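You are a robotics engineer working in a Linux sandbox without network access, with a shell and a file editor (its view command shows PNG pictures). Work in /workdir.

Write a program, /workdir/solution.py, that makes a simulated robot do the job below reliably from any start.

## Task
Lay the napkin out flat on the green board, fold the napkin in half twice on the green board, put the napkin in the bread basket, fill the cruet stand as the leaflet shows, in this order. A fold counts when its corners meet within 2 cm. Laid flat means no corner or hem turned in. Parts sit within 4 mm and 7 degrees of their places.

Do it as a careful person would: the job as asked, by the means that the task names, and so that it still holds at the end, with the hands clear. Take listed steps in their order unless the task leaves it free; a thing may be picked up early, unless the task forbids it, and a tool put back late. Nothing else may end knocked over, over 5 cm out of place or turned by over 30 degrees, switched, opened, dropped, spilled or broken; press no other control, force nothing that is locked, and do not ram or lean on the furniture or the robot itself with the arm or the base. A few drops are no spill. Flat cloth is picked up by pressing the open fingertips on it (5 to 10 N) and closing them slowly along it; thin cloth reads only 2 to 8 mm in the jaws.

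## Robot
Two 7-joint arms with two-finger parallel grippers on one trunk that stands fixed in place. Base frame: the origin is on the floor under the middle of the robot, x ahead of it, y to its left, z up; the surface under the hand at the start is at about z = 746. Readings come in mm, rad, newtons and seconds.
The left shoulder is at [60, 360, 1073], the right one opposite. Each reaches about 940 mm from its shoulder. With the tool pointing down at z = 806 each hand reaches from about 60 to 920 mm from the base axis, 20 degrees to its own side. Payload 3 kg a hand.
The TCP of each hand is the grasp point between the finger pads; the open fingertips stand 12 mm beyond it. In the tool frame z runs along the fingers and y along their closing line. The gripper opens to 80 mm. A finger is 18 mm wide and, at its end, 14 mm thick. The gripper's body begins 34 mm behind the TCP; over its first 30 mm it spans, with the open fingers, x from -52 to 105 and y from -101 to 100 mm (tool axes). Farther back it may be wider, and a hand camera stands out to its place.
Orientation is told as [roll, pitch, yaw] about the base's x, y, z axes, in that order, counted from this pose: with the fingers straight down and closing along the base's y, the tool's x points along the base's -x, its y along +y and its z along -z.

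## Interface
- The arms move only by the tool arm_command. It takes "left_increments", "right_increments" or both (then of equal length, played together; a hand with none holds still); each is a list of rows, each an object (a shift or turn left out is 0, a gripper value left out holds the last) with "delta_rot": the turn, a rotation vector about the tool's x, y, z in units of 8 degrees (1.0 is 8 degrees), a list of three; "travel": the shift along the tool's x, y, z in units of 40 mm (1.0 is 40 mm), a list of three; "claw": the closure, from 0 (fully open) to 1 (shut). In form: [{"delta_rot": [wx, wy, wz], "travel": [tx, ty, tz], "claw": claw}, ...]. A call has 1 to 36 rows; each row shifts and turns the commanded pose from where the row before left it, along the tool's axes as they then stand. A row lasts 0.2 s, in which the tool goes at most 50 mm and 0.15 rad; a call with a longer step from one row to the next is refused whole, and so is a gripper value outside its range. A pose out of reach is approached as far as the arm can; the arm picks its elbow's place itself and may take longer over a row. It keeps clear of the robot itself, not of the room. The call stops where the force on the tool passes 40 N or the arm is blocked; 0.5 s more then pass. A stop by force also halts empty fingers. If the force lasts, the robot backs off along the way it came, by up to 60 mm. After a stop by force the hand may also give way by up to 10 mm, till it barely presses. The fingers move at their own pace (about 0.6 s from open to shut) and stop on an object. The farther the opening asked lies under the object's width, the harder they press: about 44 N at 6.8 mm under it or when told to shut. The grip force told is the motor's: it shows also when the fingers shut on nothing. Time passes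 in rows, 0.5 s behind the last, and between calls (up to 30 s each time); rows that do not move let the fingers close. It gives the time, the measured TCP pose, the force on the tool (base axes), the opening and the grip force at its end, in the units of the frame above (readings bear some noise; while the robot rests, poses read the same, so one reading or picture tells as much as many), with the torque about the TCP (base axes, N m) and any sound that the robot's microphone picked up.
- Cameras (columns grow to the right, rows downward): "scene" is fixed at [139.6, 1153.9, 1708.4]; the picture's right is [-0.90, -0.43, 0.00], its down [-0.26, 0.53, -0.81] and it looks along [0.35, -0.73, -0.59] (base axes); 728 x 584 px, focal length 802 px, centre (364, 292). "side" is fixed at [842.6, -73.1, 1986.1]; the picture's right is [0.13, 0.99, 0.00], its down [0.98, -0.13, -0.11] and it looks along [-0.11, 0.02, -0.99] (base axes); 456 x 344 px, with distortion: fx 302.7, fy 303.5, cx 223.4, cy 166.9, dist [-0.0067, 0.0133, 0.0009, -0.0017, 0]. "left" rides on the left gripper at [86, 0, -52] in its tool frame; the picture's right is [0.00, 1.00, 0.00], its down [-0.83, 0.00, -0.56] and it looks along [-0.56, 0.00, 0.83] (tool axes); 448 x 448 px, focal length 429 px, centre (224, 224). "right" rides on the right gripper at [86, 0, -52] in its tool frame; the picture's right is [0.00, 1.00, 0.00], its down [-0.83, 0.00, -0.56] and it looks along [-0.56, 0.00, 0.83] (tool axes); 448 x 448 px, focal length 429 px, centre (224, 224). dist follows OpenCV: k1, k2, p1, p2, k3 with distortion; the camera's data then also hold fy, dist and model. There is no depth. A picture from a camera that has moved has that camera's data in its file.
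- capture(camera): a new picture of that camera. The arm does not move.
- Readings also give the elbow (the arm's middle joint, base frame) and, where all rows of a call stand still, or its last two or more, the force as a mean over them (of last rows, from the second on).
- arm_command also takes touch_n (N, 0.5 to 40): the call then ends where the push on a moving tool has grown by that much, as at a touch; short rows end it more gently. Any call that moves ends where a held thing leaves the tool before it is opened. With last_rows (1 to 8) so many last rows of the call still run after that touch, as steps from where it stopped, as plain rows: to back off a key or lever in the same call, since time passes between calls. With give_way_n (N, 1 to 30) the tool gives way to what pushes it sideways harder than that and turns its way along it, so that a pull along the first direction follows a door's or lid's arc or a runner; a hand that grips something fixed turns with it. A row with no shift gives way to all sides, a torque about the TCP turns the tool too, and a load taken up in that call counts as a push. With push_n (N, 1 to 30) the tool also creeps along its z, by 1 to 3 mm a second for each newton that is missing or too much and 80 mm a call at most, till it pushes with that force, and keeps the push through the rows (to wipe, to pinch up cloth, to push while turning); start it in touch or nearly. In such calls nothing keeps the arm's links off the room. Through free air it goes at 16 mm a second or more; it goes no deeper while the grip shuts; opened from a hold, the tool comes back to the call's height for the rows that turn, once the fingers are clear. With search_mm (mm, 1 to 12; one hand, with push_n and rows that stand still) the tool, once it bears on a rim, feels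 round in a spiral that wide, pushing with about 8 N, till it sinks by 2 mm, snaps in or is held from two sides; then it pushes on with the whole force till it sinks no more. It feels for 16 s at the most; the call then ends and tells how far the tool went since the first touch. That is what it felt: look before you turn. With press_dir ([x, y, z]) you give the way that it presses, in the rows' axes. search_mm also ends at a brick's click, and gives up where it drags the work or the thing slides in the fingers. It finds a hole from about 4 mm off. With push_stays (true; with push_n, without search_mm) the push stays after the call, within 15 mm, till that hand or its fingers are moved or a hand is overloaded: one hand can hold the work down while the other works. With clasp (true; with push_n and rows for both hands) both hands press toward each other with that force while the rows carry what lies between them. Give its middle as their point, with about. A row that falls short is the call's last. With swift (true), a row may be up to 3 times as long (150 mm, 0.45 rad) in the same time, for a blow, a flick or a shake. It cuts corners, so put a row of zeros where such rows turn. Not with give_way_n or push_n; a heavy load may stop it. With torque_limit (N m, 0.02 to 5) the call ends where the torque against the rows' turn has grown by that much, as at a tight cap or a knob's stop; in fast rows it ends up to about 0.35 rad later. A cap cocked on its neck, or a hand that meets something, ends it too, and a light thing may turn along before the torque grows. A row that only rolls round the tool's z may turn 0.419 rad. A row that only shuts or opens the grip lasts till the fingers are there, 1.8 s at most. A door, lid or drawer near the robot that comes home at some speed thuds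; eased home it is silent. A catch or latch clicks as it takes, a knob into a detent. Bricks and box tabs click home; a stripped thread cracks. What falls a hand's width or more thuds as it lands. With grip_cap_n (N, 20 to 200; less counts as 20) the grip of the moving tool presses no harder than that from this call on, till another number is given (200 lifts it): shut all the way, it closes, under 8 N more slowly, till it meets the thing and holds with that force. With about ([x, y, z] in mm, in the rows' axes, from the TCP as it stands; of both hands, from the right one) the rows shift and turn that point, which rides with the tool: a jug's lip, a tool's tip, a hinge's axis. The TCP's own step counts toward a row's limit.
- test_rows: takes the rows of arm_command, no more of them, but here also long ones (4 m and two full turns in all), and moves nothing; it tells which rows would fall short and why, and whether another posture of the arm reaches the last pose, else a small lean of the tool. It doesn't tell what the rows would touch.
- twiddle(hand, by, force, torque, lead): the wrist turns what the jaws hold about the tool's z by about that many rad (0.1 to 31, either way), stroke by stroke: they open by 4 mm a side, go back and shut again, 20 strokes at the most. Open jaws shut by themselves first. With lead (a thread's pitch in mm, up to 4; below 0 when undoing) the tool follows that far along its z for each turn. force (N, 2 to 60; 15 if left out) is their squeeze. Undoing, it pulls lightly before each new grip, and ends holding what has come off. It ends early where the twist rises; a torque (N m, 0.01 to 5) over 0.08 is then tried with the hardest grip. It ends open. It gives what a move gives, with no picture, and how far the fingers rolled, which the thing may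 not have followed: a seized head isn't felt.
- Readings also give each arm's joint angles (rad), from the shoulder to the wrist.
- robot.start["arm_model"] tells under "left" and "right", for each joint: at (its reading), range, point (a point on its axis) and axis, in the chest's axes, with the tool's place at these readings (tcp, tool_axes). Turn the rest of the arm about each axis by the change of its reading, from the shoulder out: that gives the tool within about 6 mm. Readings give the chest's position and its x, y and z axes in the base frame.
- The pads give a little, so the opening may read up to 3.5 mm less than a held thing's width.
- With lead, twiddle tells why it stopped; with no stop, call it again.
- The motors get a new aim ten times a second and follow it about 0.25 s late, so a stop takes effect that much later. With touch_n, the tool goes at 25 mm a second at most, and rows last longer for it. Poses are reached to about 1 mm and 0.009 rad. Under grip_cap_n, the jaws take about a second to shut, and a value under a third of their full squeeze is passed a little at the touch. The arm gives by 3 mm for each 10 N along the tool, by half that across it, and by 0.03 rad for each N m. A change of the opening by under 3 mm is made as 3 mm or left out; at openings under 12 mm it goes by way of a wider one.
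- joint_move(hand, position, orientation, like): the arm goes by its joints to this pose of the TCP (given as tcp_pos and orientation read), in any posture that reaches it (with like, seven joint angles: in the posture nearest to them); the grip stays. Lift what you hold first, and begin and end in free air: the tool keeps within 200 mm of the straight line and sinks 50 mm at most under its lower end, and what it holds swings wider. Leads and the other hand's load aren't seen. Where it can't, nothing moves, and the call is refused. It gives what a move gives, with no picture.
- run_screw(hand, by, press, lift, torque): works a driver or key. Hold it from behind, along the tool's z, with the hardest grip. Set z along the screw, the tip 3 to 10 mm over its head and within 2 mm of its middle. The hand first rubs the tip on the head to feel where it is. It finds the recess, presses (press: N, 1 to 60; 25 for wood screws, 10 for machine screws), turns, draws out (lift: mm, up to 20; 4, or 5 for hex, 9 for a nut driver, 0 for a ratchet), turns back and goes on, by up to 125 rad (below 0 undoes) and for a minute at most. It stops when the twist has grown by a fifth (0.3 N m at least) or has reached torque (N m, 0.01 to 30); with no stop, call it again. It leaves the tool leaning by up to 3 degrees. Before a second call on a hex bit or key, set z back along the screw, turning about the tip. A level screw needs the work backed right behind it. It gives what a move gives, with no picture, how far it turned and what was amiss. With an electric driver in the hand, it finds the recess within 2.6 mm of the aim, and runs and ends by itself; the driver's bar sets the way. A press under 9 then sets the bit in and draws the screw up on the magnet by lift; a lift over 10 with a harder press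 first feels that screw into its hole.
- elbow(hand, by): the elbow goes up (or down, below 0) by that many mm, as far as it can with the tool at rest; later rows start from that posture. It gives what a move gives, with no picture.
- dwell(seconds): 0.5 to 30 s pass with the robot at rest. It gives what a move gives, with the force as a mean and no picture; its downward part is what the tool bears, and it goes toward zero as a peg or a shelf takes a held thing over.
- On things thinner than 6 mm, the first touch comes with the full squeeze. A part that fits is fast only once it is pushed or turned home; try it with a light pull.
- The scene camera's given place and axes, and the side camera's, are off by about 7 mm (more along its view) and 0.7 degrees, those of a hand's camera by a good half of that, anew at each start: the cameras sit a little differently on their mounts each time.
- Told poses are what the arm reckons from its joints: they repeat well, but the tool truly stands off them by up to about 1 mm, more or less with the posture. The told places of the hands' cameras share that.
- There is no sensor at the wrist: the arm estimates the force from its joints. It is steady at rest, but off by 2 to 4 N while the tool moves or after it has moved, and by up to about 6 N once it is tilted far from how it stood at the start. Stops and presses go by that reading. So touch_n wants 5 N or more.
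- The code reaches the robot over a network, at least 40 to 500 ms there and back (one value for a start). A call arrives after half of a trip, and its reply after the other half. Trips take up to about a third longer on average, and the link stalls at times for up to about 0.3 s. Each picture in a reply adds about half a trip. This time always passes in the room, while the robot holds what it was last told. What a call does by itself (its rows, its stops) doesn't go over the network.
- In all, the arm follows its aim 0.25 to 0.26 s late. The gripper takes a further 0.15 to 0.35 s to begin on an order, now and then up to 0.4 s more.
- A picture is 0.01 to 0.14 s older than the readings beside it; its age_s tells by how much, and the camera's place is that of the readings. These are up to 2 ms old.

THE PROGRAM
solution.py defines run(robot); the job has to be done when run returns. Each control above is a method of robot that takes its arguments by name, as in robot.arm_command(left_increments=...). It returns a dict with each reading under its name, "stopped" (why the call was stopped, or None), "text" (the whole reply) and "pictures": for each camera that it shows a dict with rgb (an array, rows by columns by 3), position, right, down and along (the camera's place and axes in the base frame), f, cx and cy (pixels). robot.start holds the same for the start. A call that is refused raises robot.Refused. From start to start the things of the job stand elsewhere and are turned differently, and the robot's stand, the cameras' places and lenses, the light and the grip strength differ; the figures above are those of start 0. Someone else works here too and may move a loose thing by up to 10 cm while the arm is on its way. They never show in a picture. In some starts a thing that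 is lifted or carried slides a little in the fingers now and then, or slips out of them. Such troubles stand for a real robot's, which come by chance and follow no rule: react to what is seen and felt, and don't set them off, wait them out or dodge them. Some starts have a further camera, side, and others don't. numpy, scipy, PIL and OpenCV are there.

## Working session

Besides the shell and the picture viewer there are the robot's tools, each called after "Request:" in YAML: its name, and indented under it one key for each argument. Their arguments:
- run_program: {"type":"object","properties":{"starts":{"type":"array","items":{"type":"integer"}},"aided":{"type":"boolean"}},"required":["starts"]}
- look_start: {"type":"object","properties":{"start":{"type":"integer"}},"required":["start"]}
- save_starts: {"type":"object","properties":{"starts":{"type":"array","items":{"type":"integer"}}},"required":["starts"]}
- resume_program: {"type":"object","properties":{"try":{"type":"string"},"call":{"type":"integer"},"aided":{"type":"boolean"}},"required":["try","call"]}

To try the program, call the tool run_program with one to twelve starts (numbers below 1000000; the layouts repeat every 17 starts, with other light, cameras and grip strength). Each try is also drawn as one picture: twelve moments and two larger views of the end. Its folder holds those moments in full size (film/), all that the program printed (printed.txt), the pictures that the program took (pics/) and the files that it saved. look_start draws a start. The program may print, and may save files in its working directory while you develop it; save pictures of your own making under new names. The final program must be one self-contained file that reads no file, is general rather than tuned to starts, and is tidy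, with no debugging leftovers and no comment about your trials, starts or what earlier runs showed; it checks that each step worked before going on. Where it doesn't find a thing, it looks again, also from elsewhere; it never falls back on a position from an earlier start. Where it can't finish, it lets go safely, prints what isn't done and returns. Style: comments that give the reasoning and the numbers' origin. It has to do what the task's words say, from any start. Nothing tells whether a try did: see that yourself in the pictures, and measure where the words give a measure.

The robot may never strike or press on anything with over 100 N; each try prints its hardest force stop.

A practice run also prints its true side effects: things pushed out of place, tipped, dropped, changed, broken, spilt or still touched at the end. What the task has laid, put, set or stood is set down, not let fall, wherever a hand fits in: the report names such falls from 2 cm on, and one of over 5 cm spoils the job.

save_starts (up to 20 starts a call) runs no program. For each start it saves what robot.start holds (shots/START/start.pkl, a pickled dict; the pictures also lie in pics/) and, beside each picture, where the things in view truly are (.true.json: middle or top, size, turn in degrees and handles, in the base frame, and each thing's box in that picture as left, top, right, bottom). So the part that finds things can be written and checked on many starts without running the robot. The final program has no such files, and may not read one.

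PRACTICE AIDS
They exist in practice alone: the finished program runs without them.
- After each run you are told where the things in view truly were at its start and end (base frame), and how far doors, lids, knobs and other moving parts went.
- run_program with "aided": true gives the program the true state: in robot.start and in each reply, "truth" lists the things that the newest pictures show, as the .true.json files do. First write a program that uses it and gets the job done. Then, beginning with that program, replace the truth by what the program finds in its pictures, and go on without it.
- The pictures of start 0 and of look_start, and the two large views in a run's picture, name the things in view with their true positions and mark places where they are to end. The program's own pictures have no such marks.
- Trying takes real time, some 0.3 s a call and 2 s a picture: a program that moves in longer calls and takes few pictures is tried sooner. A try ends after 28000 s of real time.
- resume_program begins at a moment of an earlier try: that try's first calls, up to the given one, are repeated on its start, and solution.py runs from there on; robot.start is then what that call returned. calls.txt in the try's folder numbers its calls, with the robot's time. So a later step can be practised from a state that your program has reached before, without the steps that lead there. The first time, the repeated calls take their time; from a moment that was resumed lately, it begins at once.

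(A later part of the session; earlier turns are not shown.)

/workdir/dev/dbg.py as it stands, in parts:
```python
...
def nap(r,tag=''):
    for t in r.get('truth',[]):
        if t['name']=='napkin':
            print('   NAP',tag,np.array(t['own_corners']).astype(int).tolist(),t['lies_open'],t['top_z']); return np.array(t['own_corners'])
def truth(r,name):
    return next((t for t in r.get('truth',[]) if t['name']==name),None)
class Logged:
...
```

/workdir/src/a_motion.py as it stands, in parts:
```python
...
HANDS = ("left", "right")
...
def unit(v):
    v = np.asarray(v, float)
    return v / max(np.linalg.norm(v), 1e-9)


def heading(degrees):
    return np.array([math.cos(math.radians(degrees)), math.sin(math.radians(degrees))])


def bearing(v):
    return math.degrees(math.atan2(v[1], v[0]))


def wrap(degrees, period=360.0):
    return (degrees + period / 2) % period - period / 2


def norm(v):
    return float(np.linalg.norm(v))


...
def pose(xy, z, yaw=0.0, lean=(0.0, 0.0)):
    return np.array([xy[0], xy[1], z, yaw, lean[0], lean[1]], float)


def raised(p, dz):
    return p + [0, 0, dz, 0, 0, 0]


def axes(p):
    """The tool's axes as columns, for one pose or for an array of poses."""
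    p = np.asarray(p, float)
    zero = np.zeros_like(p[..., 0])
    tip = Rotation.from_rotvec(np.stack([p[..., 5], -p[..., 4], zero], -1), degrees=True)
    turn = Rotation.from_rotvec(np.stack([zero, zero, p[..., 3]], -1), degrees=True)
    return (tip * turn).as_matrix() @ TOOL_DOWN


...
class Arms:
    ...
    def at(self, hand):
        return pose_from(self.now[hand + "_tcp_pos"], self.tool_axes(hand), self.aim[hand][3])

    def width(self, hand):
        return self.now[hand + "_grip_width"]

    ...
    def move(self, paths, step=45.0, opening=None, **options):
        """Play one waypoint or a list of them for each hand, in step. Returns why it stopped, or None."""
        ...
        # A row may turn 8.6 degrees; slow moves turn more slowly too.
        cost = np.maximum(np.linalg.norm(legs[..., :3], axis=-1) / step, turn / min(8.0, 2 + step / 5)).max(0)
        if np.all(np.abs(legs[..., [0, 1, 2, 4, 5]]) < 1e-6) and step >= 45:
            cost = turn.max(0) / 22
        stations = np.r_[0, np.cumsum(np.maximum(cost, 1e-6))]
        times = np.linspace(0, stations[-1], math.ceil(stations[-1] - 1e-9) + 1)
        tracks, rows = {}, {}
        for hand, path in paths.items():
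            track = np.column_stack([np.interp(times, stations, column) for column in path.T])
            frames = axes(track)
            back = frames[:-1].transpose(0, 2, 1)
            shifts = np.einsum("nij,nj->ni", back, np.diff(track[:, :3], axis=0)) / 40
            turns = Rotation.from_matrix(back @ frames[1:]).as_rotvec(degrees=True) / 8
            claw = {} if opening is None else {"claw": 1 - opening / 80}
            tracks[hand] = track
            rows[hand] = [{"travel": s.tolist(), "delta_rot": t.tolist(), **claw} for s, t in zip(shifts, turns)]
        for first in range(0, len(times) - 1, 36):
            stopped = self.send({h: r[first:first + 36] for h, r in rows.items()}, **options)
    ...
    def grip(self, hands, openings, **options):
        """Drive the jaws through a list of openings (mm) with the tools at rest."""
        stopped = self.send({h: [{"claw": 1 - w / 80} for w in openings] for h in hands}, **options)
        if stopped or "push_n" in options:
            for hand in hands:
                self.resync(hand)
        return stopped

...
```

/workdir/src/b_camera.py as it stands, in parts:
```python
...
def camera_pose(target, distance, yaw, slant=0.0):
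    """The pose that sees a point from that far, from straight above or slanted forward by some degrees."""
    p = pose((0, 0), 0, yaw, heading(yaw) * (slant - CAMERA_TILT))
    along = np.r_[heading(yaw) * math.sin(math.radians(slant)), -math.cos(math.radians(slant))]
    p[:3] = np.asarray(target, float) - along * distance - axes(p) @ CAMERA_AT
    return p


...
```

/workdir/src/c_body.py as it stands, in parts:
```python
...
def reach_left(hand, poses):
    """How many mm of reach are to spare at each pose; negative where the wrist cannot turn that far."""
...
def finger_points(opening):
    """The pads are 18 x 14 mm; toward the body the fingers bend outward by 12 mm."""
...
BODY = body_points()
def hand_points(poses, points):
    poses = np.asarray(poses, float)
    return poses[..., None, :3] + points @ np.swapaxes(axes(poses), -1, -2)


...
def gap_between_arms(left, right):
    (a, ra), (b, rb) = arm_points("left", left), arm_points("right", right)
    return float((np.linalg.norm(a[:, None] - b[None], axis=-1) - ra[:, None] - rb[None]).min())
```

```bash
cd /workdir; cat dev/dbg.py dev/x_common.py dev/base.py dev/exp.sh dev/last.sh dev/tile.py; cat dev/x7.py; cat dev/x5.py
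```

```text
import pickle, time, os
def nap(r,tag=''):
    for t in r.get('truth',[]):
        if t['name']=='napkin':
            print('   NAP',tag,np.array(t['own_corners']).astype(int).tolist(),t['lies_open'],t['top_z']); return np.array(t['own_corners'])
def truth(r,name):
    return next((t for t in r.get('truth',[]) if t['name']==name),None)
class Logged:
    def __init__(s,robot,verbose=True):
        s.r=robot; s.start=robot.start; s.Refused=robot.Refused; s.v=verbose; s.n=0
    def __getattr__(s,name):
        f=getattr(s.r,name)
        def call(**k):
            r=f(**k); s.n+=1
            if name=='arm_command' and s.v:
                hs=[h for h in HANDS if h+'_increments' in k]
                print('  #%d t=%.0f'%(s.n,r['time']),*['%s %s F%s w%.1f'%(h[0],r[h+'_tcp_pos'],r[h+'_ft_force'],r[h+'_grip_width']) for h in hs],{a:b for a,b in k.items() if 'incr' not in a} or '',(r['stopped'] or '')[:110])
            return r
        return call

def xpinch(A,ps,z0,op=30,push=7):
    """ps: hand -> pose (xy,yaw)"""
    A.move({h:pose(p,z0+70,p[3],p[4:]) for h,p in ps.items()},opening=op)
    A.move({h:pose(p,z0+20,p[3],p[4:]) for h,p in ps.items()})
    for h,p in ps.items():
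        A.move({h:pose(p,z0+6,p[3],p[4:])},step=3,touch_n=5)
        A.grip([h],list(np.linspace(op,0,8))+[0,0,0],push_n=push)
def top(A,robot,B,tag='',hand='right',d=500):
    o='left' if hand=='right' else 'right'; s=1 if hand=='right' else -1
    A.move({h:pose(A.aim[h],max(A.aim[h][2],1000),A.aim[h][3]) for h in HANDS})
    A.move({o:pose((450,s*380),1100,0),hand:camera_pose([B[0]-15,B[1],746],d,180*s)},opening=80)
    return nap(robot.capture(camera=hand),tag)
def close_look(A,robot,h,xy,yaw,d=170,slant=30,tag=''):
    A.move({h:camera_pose([xy[0],xy[1],750],d,yaw,slant)},opening=80)
    return nap(robot.capture(camera=h),tag)
def xp(A,h,xy,yaw,op,push=7,n=8,z0=746,lean=(0,0),**kw):
    A.move({h:pose(xy,z0+40,yaw,lean)},opening=op,**kw)
    A.move({h:pose(xy,z0+16,yaw,lean)})
    A.grip([h],[op]*2+list(np.linspace(op,0,n+1))[1:]+[0,0],push_n=push)
    return A.width(h)
import glob,json,os,sys,pickle
import numpy as np,cv2
sys.path.insert(0,'/workdir/dev')
from tile import tile
exec(''.join(open(f).read() for f in sorted(glob.glob('/workdir/src/[a-y]_*.py'))))
def loadpic(f):
    d=json.load(open(f[:-4]+'.json')); d['rgb']=cv2.imread(f)[...,::-1].copy(); return d
def loadview(f): return View(loadpic(f))
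def save(name,im): cv2.imwrite('/workdir/view/'+name+'.png',im[...,::-1] if im.ndim==3 else im)
#!/bin/bash
# usage: dev/exp.sh file.py  -> solution.py = sources + debug helpers + experiment
cd /workdir; cat src/[a-y]_*.py dev/dbg.py "$@" > solution.py; python3 -m py_compile solution.py
#!/bin/bash
# dev/last.sh run cols size [from [to]] : tile the run's pictures
cd /workdir; d=$(ls -d runs/$1*); f=${4:-1}; t=${5:-999}
python3 dev/tile.py view/a.png $2 $3 $(ls $d/pics/*.png | grep -v /000_ | sed -n "${f},${t}p")
import sys,cv2,numpy as np
def tile(ims,cols,size=None,labels=None):
    out=[]
    for i,im in enumerate(ims):
        if size: 
            k=size/max(im.shape[:2]); im=cv2.resize(im,None,fx=k,fy=k,interpolation=cv2.INTER_CUBIC if k>1 else cv2.INTER_AREA)
        if im.ndim==2: im=cv2.cvtColor(im,cv2.COLOR_GRAY2BGR)
        im=im.copy()
        if labels: cv2.putText(im,str(labels[i]),(4,16),0,.5,(0,255,255),1,cv2.LINE_AA)
        out.append(im)
    H=max(i.shape[0] for i in out); W=max(i.shape[1] for i in out)
    cols=min(cols,len(out)); rows=-(-len(out)//cols)
    M=np.zeros((rows*H,cols*W,3),np.uint8)
    for i,im in enumerate(out): M[i//cols*H:i//cols*H+im.shape[0],i%cols*W:i%cols*W+im.shape[1]]=im
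    return M
if __name__=='__main__':
    out,cols,size,*fs=sys.argv[1:]
    cv2.imwrite(out,tile([cv2.imread(f) for f in fs],int(cols),int(size),['/'.join(f.split('/')[-3:]).replace('pics/','').replace('runs/','') for f in fs]))
def run(robot):
    robot=Logged(robot,0); A=Arms(robot)
    K=nap(robot.start); N=truth(robot.start,'napkin'); B=np.array(truth(robot.start,'green board')['top'][:2])
    c=np.array(N['centre'][:2])
    A.move({'right':camera_pose([c[0]-20,c[1],741],400,0,10),'left':camera_pose([B[0]-40,B[1]+30,746],480,0,20)})
    robot.capture(camera='right')
    d=unit(c-K[3,:2]); yaw=wrap(bearing(d)+90,180)
    w=xp(A,'right',K[3,:2]+d*16,yaw,30,z0=740,grip_cap_n=20)
    print('pinch',w)
    if w<.5: return
    A.move({'right':pose(A.aim['right'],900,yaw)},step=25)
    for k,yaw in enumerate((0,60,120,180,180,90)):
        A.move({'left':pose((450,380),1150,0),'right':[pose((B[0]-100,B[1]-250),1200,yaw,(10,10))]},step=40)
        A.move({'right':pose((B[0]-80,B[1]+20),1220,yaw,(15,20))},step=35)
        path=[pose((B[0]-80,B[1]-10),1120,yaw,(10,15)),pose((B[0]-80,B[1]-180),900,yaw),pose((B[0]-80,B[1]-350),820,yaw)]
        if k>=4: path=[pose((B[0]+0,B[1]-10),1120,yaw,(10,15)),pose((B[0]+90,B[1]-160),900,yaw),pose((B[0]+60,B[1]-280),850,yaw),pose((B[0]-150,B[1]-340),820,yaw),pose((B[0]-280,B[1]-280),820,yaw)]
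        A.move({'right':path},step=35)
        A.move({'left':camera_pose([B[0]-70,B[1]-30,746],420,-60,25)})
        nap(robot.capture(camera='left'),'%d t=%.0f w=%.1f'%(k,A.now['time'],A.width('right')))
def run(robot):
    robot=Logged(robot,0); A=Arms(robot)
    K=nap(robot.start)
    close_look(A,robot,'right',K[3],60)
    A.move({'right':pose((450,-380),1000,0)})
    h='left'
    for (dist,op,ang,push,cap) in [(28,30,45,7,20),(18,30,45,7,20),(10,30,45,7,20),(22,24,0,7,20),(12,30,0,7,20),(22,20,45,7,20)]:
        c=K[1,:2]; u=unit(K[0,:2]-c); w=unit(K[2,:2]-c)
        if ang==45: d=unit(u+w); xy=c+d*dist
        else: d=u; xy=c+u*dist+w*12
        yaw=bearing(d)-90+(180 if ang==45 else 0); yaw=wrap(yaw)
        if ang==45: yaw=bearing(d)+90
        w0=xp(A,h,xy,yaw,op,push,grip_cap_n=cap)
        z=A.at(h)[2]; f=A.now[h+'_grasp_force']
        A.move({h:raised(A.aim[h],30)},step=15); w1=A.width(h)
        print('TEST',dist,op,ang,push,cap,'->',w0,w1,'z',z,'grip',f,'t',A.now['time'])
        nap(robot.capture(camera=h),'lifted')
        A.move({h:raised(A.aim[h],-22)},step=15)
        A.grip([h],[15,op+5,op+5])
        A.move({h:raised(A.aim[h],40)},step=25)
        K=close_look(A,robot,h,c,0,tag='after')
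```

```bash
cd /workdir; python3 dev/tile.py view/a.png 4 420 $(for s in 0 3 5 7 9 11 13 15; do ls shots/$s/pics/*scene.png; done) ; python3 dev/tile.py view/b.png 4 330 $(for s in 0 3 5 7 9 11; do ls shots/$s/pics/*left.png shots/$s/pics/*right.png; done); ls shots/0 shots/0/pics; cat shots/0/pics/*scene.true.json | python3 -c "import json,sys; d=json.load(sys.stdin); print(json.dumps(d)[:5000])"
```

```text
shots/0:
pics
start.pkl

shots/0/pics:
000_left.json
000_left.png
000_left.true.json
000_right.json
000_right.png
000_right.true.json
000_scene.json
000_scene.png
000_scene.true.json
000_side.json
000_side.png
000_side.true.json
{"time_s": 0.0, "things": [{"name": "napkin", "centre": [586.0, -309.0, 758.0], "corners": [[460.0, -348.0, 775.0], [648.0, -384.0, 748.0], [685.0, -262.0, 750.0], [512.0, -215.0, 741.0]], "top_z": 805.0, "own_corners": [[638.0, -295.0, 740.0], [674.0, -344.0, 762.0], [602.0, -392.0, 778.0], [512.0, -215.0, 741.0]], "lies_open": 0.29, "box": [421, 209, 531, 272]}, {"name": "green board", "top": [645.0, 40.0, 746.0], "size": [420.0, 410.0], "yaw": 90.0}, {"name": "bread basket", "top": [860.0, -352.0, 745.0], "size": [227.0, 227.0], "yaw": -89.0}, {"name": "cruet stand", "centre": [739.0, 482.0, 796.0], "size": [176.0, 120.0, 113.0], "yaw": -112.0, "tilt": 0, "foot_top_z": [740.0, 853.0], "box": [143, 408, 274, 511]}, {"name": "oil cruet", "centre": [476.0, 279.0, 810.0], "size": [42.0, 42.0, 140.0], "yaw": -132.0, "tilt": 0, "foot_top_z": [740.0, 880.0], "box": [400, 367, 427, 439]}, {"name": "chilli oil bottle", "centre": [731.0, 284.0, 789.0], "size": [26.0, 26.0, 98.0], "yaw": -150.0, "tilt": 0, "foot_top_z": [740.0, 838.0], "box": [268, 342, 285, 392]}, {"name": "vinegar cruet", "centre": [606.0, 373.0, 810.0], "size": [42.0, 42.0, 140.0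], "yaw": -104.0, "tilt": 0, "foot_top_z": [740.0, 880.0], "box": [301, 379, 329, 452]}, {"name": "salt shaker", "centre": [603.0, 552.0, 773.0], "size": [33.0, 33.0, 66.0], "yaw": 129.0, "tilt": 0, "foot_top_z": [740.0, 806.0], "box": [245, 489, 271, 534]}, {"name": "toothpick holder", "centre": [612.0, 479.0, 771.0], "size": [32.0, 32.0, 62.0], "yaw": -154.0, "tilt": 0, "foot_top_z": [740.0, 802.0], "box": [267, 456, 290, 496]}, {"name": "pepper shaker", "centre": [548.0, 302.0, 773.0], "size": [33.0, 33.0, 66.0], "yaw": 99.0, "tilt": 0, "foot_top_z": [740.0, 806.0], "box": [357, 392, 377, 433]}, {"name": "cruet stand leaflet", "centre": [965.0, 375.0, 873.0], "size": [420.0, 193.0, 265.0], "yaw": -84.0, "tilt": 0, "foot_top_z": [740.0, 1005.0], "box": [0, 191, 240, 480]}]}
```

View /workdir/view/a.png

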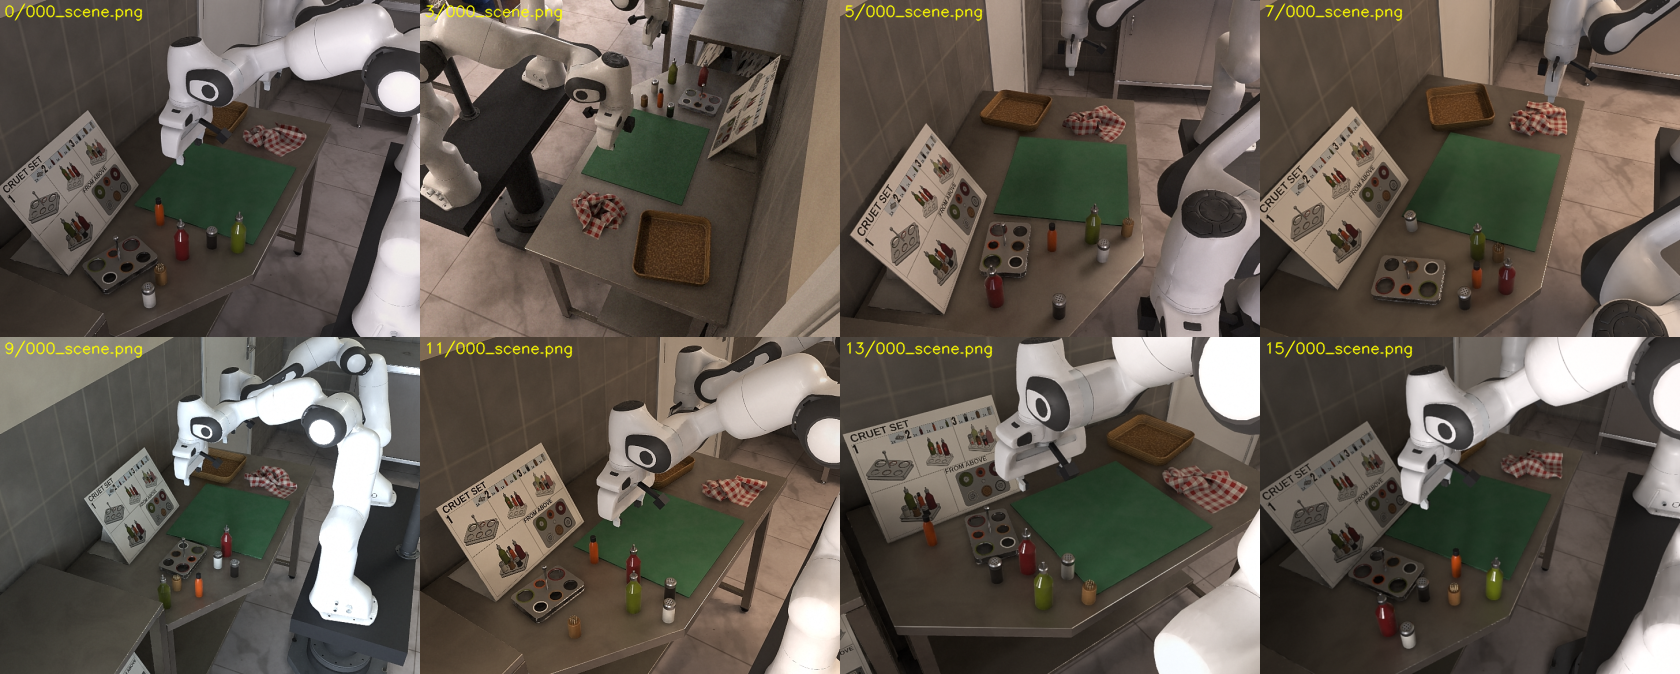

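View /workdir/view/b.png

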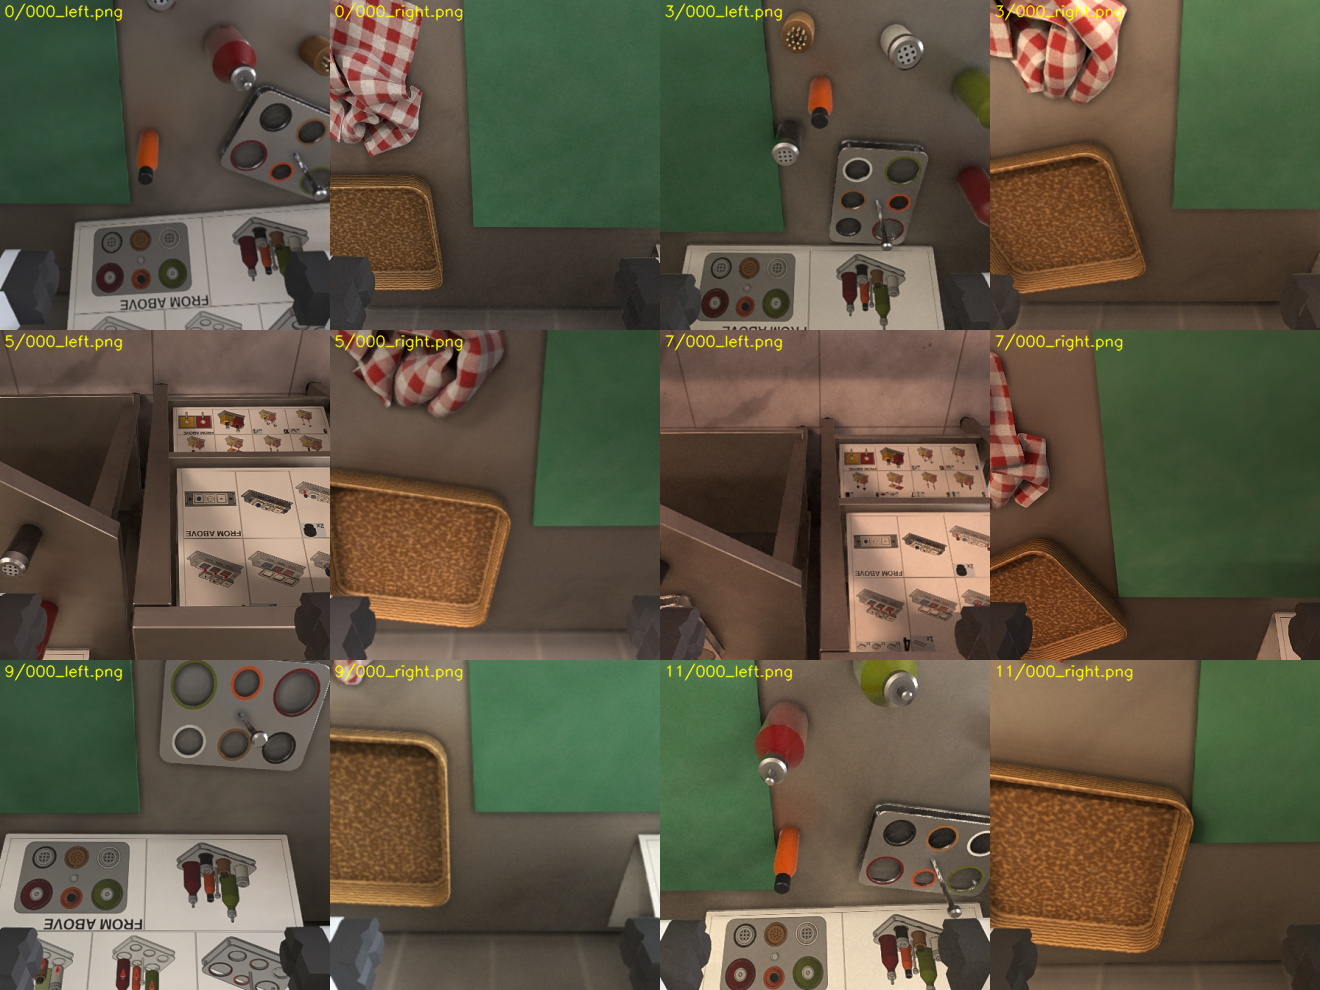

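```bash
cd /workdir; cat > /tmp/rel.py <<'E'
import json,glob,numpy as np
for s in range(17):
    T={}
    for f in glob.glob(f'shots/{s}/pics/*.true.json'):
        for t in json.load(open(f))['things']: T[t['name']]=t
    b=np.array(T['green board']['top'][:2]); k=T['bread basket']; l=T['cruet stand leaflet']; st=T['cruet stand']
    c=np.array(k['top'][:2])-b; a=np.radians(k['yaw']); R=np.array([[np.cos(a),-np.sin(a)],[np.sin(a),np.cos(a)]])
    P=c+np.array([[1,1],[1,-1],[-1,-1],[-1,1]])*122@R.T
    print(s,b,T['green board']['yaw'],'basket',c,k['yaw'],'min u %.0f max v %.0f'%(P[:,0].min(),P[:,1].max()),'leaf',np.array(l['centre'][:2])-b,l['yaw'],l['size'][:2],'stand',np.array(st['centre'][:2])-b,st['yaw'])
E
python3 /tmp/rel.py
```

```text
0 [645.  40.] 90.0 basket [ 215. -392.] -89.0 min u 91 max v -268 leaf [320. 335.] -84.0 [420.0, 193.0] stand [ 94. 442.] -112.0
1 [595. -10.] 90.0 basket [ 228. -376.] -80.0 min u 87 max v -235 leaf [345. 282.] -89.0 [420.0, 193.0] stand [126. 339.] -103.0Traceback (most recent call last):
  File "/tmp/rel.py", line 7, in <module>
    c=np.array(k['top'][:2])-b; a=np.radians(k['yaw']); R=np.array([[np.cos(a),-np.sin(a)],[np.sin(a),np.cos(a)]])
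               ~^^^^^^^
KeyError: 'top'
```

```bash
cd /workdir; sed -i "s/k\['top'\]/k.get('top',k.get('centre'))/; s/^    b=np.array(T\['green board'\]\['top'\]/    b=np.array(T['green board'].get('top',T['green board'].get('centre'))/" /tmp/rel.py; python3 /tmp/rel.py
```

```text
0 [645.  40.] 90.0 basket [ 215. -392.] -89.0 min u 91 max v -268 leaf [320. 335.] -84.0 [420.0, 193.0] stand [ 94. 442.] -112.0
1 [595. -10.] 90.0 basket [ 228. -376.] -80.0 min u 87 max v -235 leaf [345. 282.] -89.0 [420.0, 193.0] stand [126. 339.] -103.0
2 [645. -60.] 90.0 basket [ 219. -380.] -100.0 min u 78 max v -239 leaf [328. 318.] -90.0 [420.0, 193.0] stand [124. 394.] -94.0Traceback (most recent call last):
  File "/tmp/rel.py", line 6, in <module>
    b=np.array(T['green board'].get('top',T['green board'].get('centre'))[:2]); k=T['bread basket']; l=T['cruet stand leaflet']; st=T['cruet stand']
                                                                                                       ~^^^^^^^^^^^^^^^^^^^^^^^
KeyError: 'cruet stand leaflet'
```

```bash
cd /workdir; sed -i "s/l=T\['cruet stand leaflet'\]/l=T.get('cruet stand leaflet',dict(centre=[0,0],yaw=0,size=[0,0]))/; s/st=T\['cruet stand'\]/st=T.get('cruet stand',dict(centre=[0,0],yaw=0))/" /tmp/rel.py; python3 /tmp/rel.py
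```

```text
0 [645.  40.] 90.0 basket [ 215. -392.] -89.0 min u 91 max v -268 leaf [320. 335.] -84.0 [420.0, 193.0] stand [ 94. 442.] -112.0
1 [595. -10.] 90.0 basket [ 228. -376.] -80.0 min u 87 max v -235 leaf [345. 282.] -89.0 [420.0, 193.0] stand [126. 339.] -103.0
2 [645. -60.] 90.0 basket [ 219. -380.] -100.0 min u 78 max v -239 leaf [328. 318.] -90.0 [420.0, 193.0] stand [124. 394.] -94.0
3 [645.  90.] 90.0 basket [ 226. -391.] -78.0 min u 81 max v -246 leaf [-645.  -90.] 0 [0, 0] stand [123. 349.] -4.0
4 [545. -60.] 90.0 basket [ 299. -348.] -91.0 min u 175 max v -224 leaf [320. 200.] -87.0 [420.0, 193.0] stand [ 85. 333.] -90.0
5 [595. -60.] 90.0 basket [ 248. -379.] -100.0 min u 107 max v -238 leaf [-595.   60.] 0 [0, 0] stand [132. 347.] -85.0
6 [645. -60.] 90.0 basket [ 249. -344.] -80.0 min u 108 max v -203 leaf [-645.   60.] 0 [0, 0] stand [110. 354.] -76.0
7 [695. -10.] 90.0 basket [ 220. -351.] -62.0 min u 55 max v -186 leaf [-695.   10.] 0 [0, 0] stand [ 88. 402.] 13.0
8 [695. -60.] 90.0 basket [ 235. -349.] -93.0 min u 107 max v -221 leaf [337. 332.] -94.0 [420.0, 193.0] stand [107. 352.] -20.0
9 [545.  40.] 90.0 basket [ 216. -362.] -93.0 min u 88 max v -234 leaf [339. 218.] -91.0 [420.0, 193.0] stand [ 65. 330.] 86.0
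10 [495. -10.] 90.0 basket [ 247. -347.] -70.0 min u 91 max v -191 leaf [312. 263.] -88.0 [420.0, 193.0] stand [106. 316.] 109.0
11 [595.  40.] 90.0 basket [ 231. -348.] -100.0 min u 90 max v -207 leaf [339. 305.] -88.0 [420.0, 193.0] stand [128. 414.] -99.0
12 [545.  40.] 90.0 basket [ 303. -326.] -88.0 min u 177 max v -200 leaf [316. 373.] -91.0 [420.0, 193.0] stand [120. 321.] -85.0
13 [595.  90.] 90.0 basket [ 228. -393.] -77.0 min u 82 max v -247 leaf [340. 355.] -90.0 [420.0, 193.0] stand [106. 322.] -15.0
14 [595.  40.] 90.0 basket [ 265. -355.] -104.0 min u 117 max v -207 leaf [352. 285.] -90.0 [420.0, 193.0] stand [164. 348.] 88.0
15 [595. -10.] 90.0 basket [ 278. -357.] -100.0 min u 137 max v -216 leaf [306. 231.] -89.0 [420.0, 193.0] stand [102. 339.] 1.0
16 [645.  90.] 90.0 basket [ 250. -339.] -67.0 min u 90 max v -179 leaf [-645.  -90.] 0 [0, 0] stand [131. 351.] -65.0
```

```bash
cd /workdir; cat > src/d_room.py <<'E'


# ----------------------------------------------------------------------------- obstacles and paths

BOARD_Z = 746.0             # the top of the board, as the task gives it
TABLE_Z = BOARD_Z - 6       # the board is 6 mm thick
REST = {"left": pose((400, 430), 1100), "right": pose((400, -430), 1100)}


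def rotation(degrees):
    return np.column_stack([heading(degrees), heading(degrees + 90)])


def outside(*excess):
    """Signed distance from a solid, given by how far each of its bounds is passed."""
    return np.sqrt(sum(np.maximum(e, 0) ** 2 for e in excess)) + np.minimum(np.maximum.reduce(excess), 0)


class Block:
    """An upright box that stands on the table."""

    def __init__(self, centre, yaw, half, top):
        self.centre, self.yaw, self.half, self.top = np.array(centre, float), yaw, np.array(half, float), top

    def local(self, points):
        return (np.asarray(points, float)[..., :2] - self.centre) @ rotation(self.yaw)

    def world(self, local):
        return self.centre + np.asarray(local, float) @ rotation(self.yaw).T

    def corners(self):
        return self.world(self.half * [[1, 1], [-1, 1], [-1, -1], [1, -1]])

    def distance(self, points):
        beyond = np.abs(self.local(points)) - self.half
        return outside(beyond[..., 0], beyond[..., 1], points[..., 2] - self.top)


class Post:
    """An upright cylinder that stands on the table."""

    def __init__(self, centre, radius, top):
        self.centre, self.radius, self.top = np.array(centre, float), radius, top

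    def distance(self, points):
        return outside(np.linalg.norm(points[..., :2] - self.centre, axis=-1) - self.radius, points[..., 2] - self.top)


class LeafletZone:
    """The leaflet, 265 mm high, leans back by 27 degrees from a foot behind the board's far left half."""

    def __init__(self, board):
        self.board = board

    def distance(self, points):
        ahead, aside = np.moveaxis(self.board.local(points), -1, 0)
        face = (self.board.half[0] - ahead) * math.cos(0.44) + (points[..., 2] - TABLE_Z) * math.sin(0.44)
        return outside(face, -40 - aside, points[..., 2] - (TABLE_Z + 270))


class Planner(Arms):
    """Arms that find their way round what stands on the table, and round each other."""

    def __init__(self, robot):
        super().__init__(robot)
        self.obstacles = []

    def clearance(self, poses, opening, obstacles=None):
        """The least gap between the hand and the room, for each pose. Fingertips may touch the table."""
        points = hand_points(poses, np.vstack([BODY, finger_points(opening)]))
        gap = points[..., :len(BODY), 2].min(-1) - BOARD_Z
        for obstacle in self.obstacles if obstacles is None else obstacles:
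            gap = np.minimum(gap, obstacle.distance(points).min(-1))
        return gap

    def passable(self, paths, opening):
        tracks = {}
        for hand in HANDS:
            path = np.vstack([self.aim[hand], *paths.get(hand, [])])
            tracks[hand] = blend(path, np.linspace(0, len(path) - 1, 43))
            if hand in paths:
                gap = self.clearance(tracks[hand], max(opening or 0, self.width(hand)))
                reach = reach_left(hand, tracks[hand])
                if gap.min() < min(15, gap[0] - 1, gap[-1] - 1) or reach.min() < min(5, reach[0] - 1, reach[-1] - 1):
                    return False
        gap = [gap_between_arms(*pair) for pair in zip(tracks["left"][::3], tracks["right"][::3])]
        return min(gap) >= min(20, gap[0] - 1, max(gap[-1] - 1, 0))

    def route(self, goals, opening):
        """The lowest clear way to the goals: straight, or up, across and down, drawn in if the reach is short."""
        ways = [{hand: [goal] for hand, goal in goals.items()}]
        for pull, height in itertools.product((0.0, 0.12, 0.3), (850, 920, 990, 1060, 1130)):
            ways.append({})
            for hand, goal in goals.items():
                ends = [raised(p, max(0.0, height - p[2])) for p in (self.aim[hand], goal)]
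                for end in ends:
                    end[:2] += pull * (REST[hand][:2] - end[:2])
                ways[-1][hand] = ends + [goal]
        return next((way for way in ways if self.passable(way, opening)), None)

    def go(self, goals, opening=None, step=45.0):
        """Travel through free air. A hand that is in the way goes to its rest first."""
        way = self.route(goals, opening)
        if way is None:
            for hand in sorted(HANDS, key=lambda h: h in goals):
                aside = self.route({hand: REST[hand]}, None)
                if way is None and aside is not None and not self.move(aside, step):
                    way = self.route(goals, opening)
        return "no clear way" if way is None else self.move(way, step, opening)
E
python3 - <<'E'
import re
p='/workdir/src/a_motion.py'; s=open(p).read()
s=s.replace('''def axes(p):''','''def blend(path, at):
    """Poses between the waypoints of a path; whole numbers are the waypoints themselves."""
    return np.column_stack([np.interp(at, np.arange(len(path)), column) for column in np.transpose(path)])


def axes(p):''')
s=s.replace('''            track = np.column_stack([np.interp(times, stations, column) for column in path.T])
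''','''            track = blend(path, np.interp(times, stations, np.arange(len(path))))
''')
open(p,'w').write(s)
E
cat > dev/y_common.py <<'E'
def setup(robot):
    A=Planner(robot)
    r=robot.capture(camera='scene')
    t=truth(r,'green board') or truth(robot.start,'green board')
    B=Block((t.get('top') or t['centre'])[:2],0,(205,210),746)
    k=truth(r,'bread basket')
    A.obstacles=[Block(B.world((0,612)),0,(600,400),885),LeafletZone(B)]
    if k: A.obstacles.append(Block((k.get('top') or k['centre'])[:2],k['yaw'],(123,123),782))
    return A,B
def pinch_options(A,hand,xy,closing,op,spread=(0,10,-10,20,-20,30,-30,45,-45),z0=746):
    ps=[];cost=[]
    for d in spread:
        for k in (-360,-180,0,180):
            yaw=wrap(closing+d-90)+k
            for lean in (0,8,-8,16,-16,24,-24,32,-32):
                ps.append(pose(xy,z0+13,yaw,heading(yaw)*lean)); cost.append(abs(d)+1.5*abs(lean))
    ps=np.array(ps);cost=np.array(cost)
    ok=reach_left(hand,ps)>8
    ps,cost=ps[ok],cost[ok]
    ok=A.clearance(ps,op)>6
    ps,cost=ps[ok],cost[ok]
    return ps[np.argsort(cost)]
def back(p,d): 
    q=p.copy(); q[:3]-=axes(p)[:,2]*d; return q
def pinch(A,ps,op,push=7,n=8):
    s=A.go({h:back(p,45) for h,p in ps.items()},opening=op)
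    if s: print('go',s); raise SystemExit
    A.move({h:back(p,3) for h,p in ps.items()},step=20)
    A.grip(list(ps),[op]*2+list(np.linspace(op,0,n+1))[1:]+[0,0],push_n=push,grip_cap_n=20)
    print('pinch',[(h,p.round().tolist(),A.width(h),A.at(h)[2].round(1)) for h,p in ps.items()])
def overview(A,robot,B,tag='',d=500):
    s=A.go({'left':REST['left'],'right':camera_pose([B.centre[0]-15,B.centre[1],746],d,180)},opening=80)
    if s: print('overview',s)
    r=robot.capture(camera='right'); print('t=%.0f'%r['time'],end='')
    return nap(r,tag)
def sideview(A,robot,xy,yaw,tag='',d=330,slant=50,hand='right'):
    s=A.go({hand:camera_pose([xy[0],xy[1],750],d,yaw,slant)},opening=80)
    if s: print('side',s)
    return robot.capture(camera=hand)
E
cat > dev/y1.py <<'E'
def run(robot):
    robot=Logged(robot,0); A,B=setup(robot)
    K=overview(A,robot,B)[:,:2]
    a,b=K[1],K[2]; u=unit(a-b); w=unit(K[0]-K[1])
    L=pinch_options(A,'left',a+w*10-u*13,bearing(w),22); R=pinch_options(A,'right',b+w*10+u*13,bearing(w),22,z0=740)
    print(L[:3].round(),R[:3].round())
    pinch(A,{'left':L[0],'right':R[0]},22)
    half=norm(A.at('left')[:2]-A.at('right')[:2])/2
    yl,yr=A.aim['left'][3],A.aim['right'][3]
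    def both(u,z,lean=0,v=-15): return {'left':pose(B.world((u,v+half)),z,yl,(lean,0)),'right':pose(B.world((u,v-half)),z,yr,(lean,0))}
    def path(*w): return {h:[both(*x)[h] for x in w] for h in HANDS}
    print(A.move({h:raised(A.aim[h],30) for h in HANDS},step=15))
    print(A.move(path((-100,950,0),(60,1100,15),(170,1110,30)),step=35))
    nap(robot.capture(camera='scene'),'hang')
    print(A.move(path((130,1060,30),(-60,850,20),(-130,780,12),(-160,764,10)),step=30))
    nap(robot.capture(camera='scene'),'laid')
    A.grip(HANDS,[12,24,24])
    A.move({h:raised(A.aim[h],50) for h in HANDS},step=25)
    overview(A,robot,B)
    sideview(A,robot,B.centre,60)
E
dev/exp.sh dev/y_common.py dev/y1.py
```

```text
(no output)
```

Request:
resume_program:
  try: "009_start0"
  call: 46
  aided: true

```text
start 0: the program crashed; ended at 83 s after 3 calls; force stops 0; side effects: none; picture: runs/013_start0/film.png
truly, at the start (base frame, mm): napkin middle [586.0, -309.0, 758.0], its own corners [[638.0, -295.0, 740.0], [674.0, -344.0, 762.0], [602.0, -392.0, 778.0], [512.0, -215.0, 741.0]], 29% lying open; green board top [645.0, 40.0, 746.0], turned 90.0 degrees; bread basket top [860.0, -352.0, 745.0], turned -89.0 degrees; cruet stand middle [739.0, 482.0, 796.0], turned -112.0 degrees; oil cruet middle [476.0, 279.0, 810.0], turned -132.0 degrees; chilli oil bottle middle [731.0, 284.0, 789.0], turned -150.0 degrees; vinegar cruet middle [606.0, 373.0, 810.0], turned -104.0 degrees; salt shaker middle [603.0, 552.0, 773.0], turned 129.0 degrees; toothpick holder middle [612.0, 479.0, 771.0], turned -154.0 degrees; pepper shaker middle [548.0, 302.0, 773.0], turned 99.0 degrees; cruet stand leaflet middle [965.0, 375.0, 873.0], turned -84.0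 degrees
truly, at the end (base frame, mm): napkin middle [637.0, -38.0, 746.0], its own corners [[788.0, 147.0, 747.0], [455.0, 112.0, 747.0], [488.0, -221.0, 741.0], [799.0, -168.0, 766.0]], 98% lying open; green board top [645.0, 40.0, 746.0], turned 90.0 degrees; bread basket top [860.0, -352.0, 745.0], turned -89.0 degrees; cruet stand middle [739.0, 482.0, 796.0], turned -112.0 degrees; oil cruet middle [476.0, 279.0, 810.0], turned -132.0 degrees; chilli oil bottle middle [731.0, 284.0, 789.0], turned -150.0 degrees; vinegar cruet middle [606.0, 373.0, 810.0], turned -104.0 degrees; salt shaker middle [603.0, 552.0, 773.0], turned 129.0 degrees; toothpick holder middle [612.0, 479.0, 771.0], turned -154.0 degrees; pepper shaker middle [548.0, 302.0, 773.0], turned 99.0 degrees
Traceback (most recent call last):
  File "solution.py", line 451, in run
    K=overview(A,robot,B)[:,:2]
      ~~~~~~~~^^^^^^^^^^^
  File "solution.py", line 443, in overview
    r=robot.capture(camera='right'); print('t=%.0f'%r['time'],end='')
                                                    ~^^^^^^^^
KeyError: 'time'
```

```bash
cd /workdir; sed -i "s/%r\['time'\]/%A.now['time']/" dev/y_common.py; dev/exp.sh dev/y_common.py dev/y1.py
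```

```text
(no output)
```

Request:
resume_program:
  try: "009_start0"
  call: 46
  aided: true

```text
start 0: the program ran to its end; ended at 128 s after 19 calls; force stops 0; side effects: none; picture: runs/014_start0/film.png
truly, at the start (base frame, mm): napkin middle [586.0, -309.0, 758.0], its own corners [[638.0, -295.0, 740.0], [674.0, -344.0, 762.0], [602.0, -392.0, 778.0], [512.0, -215.0, 741.0]], 29% lying open; green board top [645.0, 40.0, 746.0], turned 90.0 degrees; bread basket top [860.0, -352.0, 745.0], turned -89.0 degrees; cruet stand middle [739.0, 482.0, 796.0], turned -112.0 degrees; oil cruet middle [476.0, 279.0, 810.0], turned -132.0 degrees; chilli oil bottle middle [731.0, 284.0, 789.0], turned -150.0 degrees; vinegar cruet middle [606.0, 373.0, 810.0], turned -104.0 degrees; salt shaker middle [603.0, 552.0, 773.0], turned 129.0 degrees; toothpick holder middle [612.0, 479.0, 771.0], turned -154.0 degrees; pepper shaker middle [548.0, 302.0, 773.0], turned 99.0 degrees; cruet stand leaflet middle [965.0, 375.0, 873.0], turned -84.0 degrees
truly, at the end (base frame, mm): napkin middle [629.0, -38.0, 746.0], its own corners [[779.0, 147.0, 747.0], [444.0, 109.0, 747.0], [481.0, -221.0, 741.0], [791.0, -166.0, 766.0]], 98% lying open; green board top [645.0, 40.0, 746.0], turned 90.0 degrees; bread basket top [860.0, -352.0, 745.0], turned -89.0 degrees; cruet stand middle [739.0, 482.0, 796.0], turned -112.0 degrees; oil cruet middle [437.0, 294.0, 810.0], turned -133.0 degrees; chilli oil bottle middle [731.0, 284.0, 789.0], turned -150.0 degrees; vinegar cruet middle [606.0, 373.0, 810.0], turned -104.0 degrees; salt shaker middle [603.0, 552.0, 773.0], turned 129.0 degrees; toothpick holder middle [612.0, 479.0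, 771.0], turned -154.0 degrees; pepper shaker middle [548.0, 302.0, 773.0], turned 99.0 degrees; bread basket middle [860.0, -352.0, 760.0], turned -89.0 degrees
t=82   NAP  [[788, 147, 747], [455, 112, 747], [488, -221, 741], [799, -168, 766]] 0.98 766.0
[[466. 100. 759. -84.   0.  -0.]
 [466. 100. 759. -74.   0.  -0.]
 [466. 100. 759. -94.  -0.  -0.]] [[ 497. -207.  753.  -84.    0.   -0.]
 [ 497. -207.  753.   96.   -0.    0.]
 [ 497. -207.  753.  -74.    0.   -0.]]
pinch [('left', [466.0, 100.0, 759.0, -84.0, 0.0, -0.0], 0.0, np.float64(759.8)), ('right', [497.0, -207.0, 753.0, -84.0, 0.0, -0.0], 0.0, np.float64(753.7))]
None
None
   NAP hang [[779, 147, 747], [444, 109, 747], [481, -221, 741], [791, -166, 766]] 0.98 766.0
None
   NAP laid [[779, 147, 747], [444, 109, 747], [481, -221, 741], [791, -166, 766]] 0.98 766.0
t=122   NAP  [[779, 147, 747], [444, 109, 747], [481, -221, 741], [791, -166, 766]] 0.98 766.0
```

```bash
cd /workdir; cat > dev/y2.py <<'E'
def run(robot):
    robot=Logged(robot,0); A,B=setup(robot)
    A.go({'left':REST['left']})
    h='right'
    tests=[(0.85,10,24,7,8),(0.85,5,24,7,8),(0.7,10,16,7,8),(0.7,0,30,7,8),(0.55,5,16,7,8),(0.55,-3,36,7,8),(0.4,0,24,10,8),(0.4,0,24,5,8),(0.27,7,20,7,4),(0.27,0,24,7,16)]
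    K=nap(robot.capture(camera='scene'))[:,:2]
    for i,(s,over,op,push,n) in enumerate(tests):
        a,b=(K[0],K[3]) if i%2==0 else (K[1],K[2])
        w=unit(K[1]-K[0])*(1 if i%2==0 else -1)
        if i%2==0: b=a+(K[2]-K[1])
        xy=b+(a-b)*s+w*(over+op/2)
        p=pose(xy,759,wrap(bearing(w)-90-90,180)+90)
        A.go({h:raised(p,45)},opening=op); A.move({h:raised(p,3)},step=20)
        A.grip([h],[op]*2+list(np.linspace(op,0,n+1))[1:]+[0,0],push_n=push,grip_cap_n=20)
        w0=A.width(h); z=A.at(h)[2]
        A.move({h:raised(A.aim[h],25)},step=15); w1=A.width(h)
        robot.capture(camera=h)
        A.move({h:raised(A.aim[h],-18)},step=15); A.grip([h],[15,op+5,op+5]); A.move({h:raised(A.aim[h],40)},step=25)
        K2=np.array(truth(robot.capture(camera='scene'),'napkin')['own_corners'])[:,:2]
        print('over',over,'op',op,'push',push,'n',n,'->',w0,w1,'z %.1f'%z,'shift',(K2-K).mean(0)); K=K2
    overview(A,robot,B)
E
dev/exp.sh dev/y_common.py dev/y2.py
```

```text
(no output)
```

Request:
resume_program:
  try: "009_start0"
  call: 46
  aided: true

```text
start 0: the program ran to its end; ended at 232 s after 95 calls; force stops 0; side effects: none; picture: runs/015_start0/film.png
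truly, at the start (base frame, mm): napkin middle [586.0, -309.0, 758.0], its own corners [[638.0, -295.0, 740.0], [674.0, -344.0, 762.0], [602.0, -392.0, 778.0], [512.0, -215.0, 741.0]], 29% lying open; green board top [645.0, 40.0, 746.0], turned 90.0 degrees; bread basket top [860.0, -352.0, 745.0], turned -89.0 degrees; cruet stand middle [739.0, 482.0, 796.0], turned -112.0 degrees; oil cruet middle [476.0, 279.0, 810.0], turned -132.0 degrees; chilli oil bottle middle [731.0, 284.0, 789.0], turned -150.0 degrees; vinegar cruet middle [606.0, 373.0, 810.0], turned -104.0 degrees; salt shaker middle [603.0, 552.0, 773.0], turned 129.0 degrees; toothpick holder middle [612.0, 479.0, 771.0], turned -154.0 degrees; pepper shaker middle [548.0, 302.0, 773.0], turned 99.0 degrees; cruet stand leaflet middle [965.0, 375.0, 873.0], turned -84.0 degrees
truly, at the end (base frame, mm): napkin middle [632.0, -37.0, 746.0], its own corners [[778.0, 151.0, 747.0], [447.0, 107.0, 747.0], [486.0, -222.0, 741.0], [798.0, -162.0, 767.0]], 98% lying open; green board top [645.0, 40.0, 746.0], turned 90.0 degrees; bread basket top [860.0, -352.0, 745.0], turned -89.0 degrees; cruet stand middle [739.0, 482.0, 796.0], turned -112.0 degrees; oil cruet middle [476.0, 279.0, 810.0], turned -132.0 degrees; chilli oil bottle middle [731.0, 284.0, 789.0], turned -150.0 degrees; vinegar cruet middle [606.0, 373.0, 810.0], turned -104.0 degrees; salt shaker middle [603.0, 552.0, 773.0], turned 129.0 degrees; toothpick holder middle [612.0, 479.0, 771.0], turned -154.0 degrees; pepper shaker middle [548.0, 302.0, 773.0], turned 99.0 degrees
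   NAP  [[788, 147, 747], [455, 112, 747], [488, -221, 741], [799, -168, 766]] 0.98 766.0
over 10 op 24 push 7 n 8 -> 14.7 14.7 z 832.5 shift [0. 0.]
over 5 op 24 push 7 n 8 -> 0.0 0.0 z 759.5 shift [-1.25  0.75]
over 10 op 16 push 7 n 8 -> 10.3 10.3 z 790.0 shift [0. 0.]
over 0 op 30 push 7 n 8 -> 0.0 0.0 z 759.8 shift [0.   0.75]
over 5 op 16 push 7 n 8 -> 7.9 7.9 z 782.3 shift [0. 0.]
over -3 op 36 push 7 n 8 -> 2.2 2.2 z 759.4 shift [-14.5  -0.5]
over 0 op 24 push 10 n 8 -> 5.9 6.2 z 759.6 shift [8. 0.]
over 0 op 24 push 5 n 8 -> 0.0 0.0 z 759.7 shift [-0.5   0.25]
over 7 op 20 push 7 n 4 -> 0.0 0.0 z 759.5 shift [3.5 0. ]
over 0 op 24 push 7 n 16 -> 11.0 11.0 z 759.7 shift [-0.5  -0.25]
t=232   NAP  [[778, 151, 747], [447, 107, 747], [486, -222, 741], [798, -162, 767]] 0.98 767.0
```

```bash
cd /workdir; python3 dev/tile.py view/a.png 4 400 $(ls runs/015_start0/pics/*right.png | grep -v /000_); sed -n 47,90p runs/015_start0/calls.txt | cut -c1-220
```

```text
47 81.0 s capture
48 82.3 s arm_command
49 82.6 s capture
50 86.5 s arm_command
51 87.5 s arm_command
52 89.4 s arm_command
53 90.6 s arm_command
54 90.8 s capture
55 92.1 s arm_command
56 94.6 s arm_command
57 95.8 s arm_command
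58 96.0 s capture
59 98.6 s arm_command
60 100.7 s arm_command
61 106.0 s arm_command
62 107.2 s arm_command
63 107.4 s capture
64 108.7 s arm_command
65 110.6 s arm_command
66 111.8 s arm_command
67 112.0 s capture
68 114.7 s arm_command
69 115.8 s arm_command
70 117.6 s arm_command
71 118.7 s arm_command
72 119.0 s capture
73 120.4 s arm_command
74 122.0 s arm_command
75 123.2 s arm_command
76 123.5 s capture
77 126.0 s arm_command
78 127.4 s arm_command
79 137.3 s arm_command
80 138.5 s arm_command
81 138.7 s capture
82 140.0 s arm_command
83 141.9 s arm_command
84 143.1 s arm_command
85 143.3 s capture
86 145.9 s arm_command
87 146.8 s arm_command
88 149.5 s arm_command
89 150.7 s arm_command
90 150.9 s capture
```

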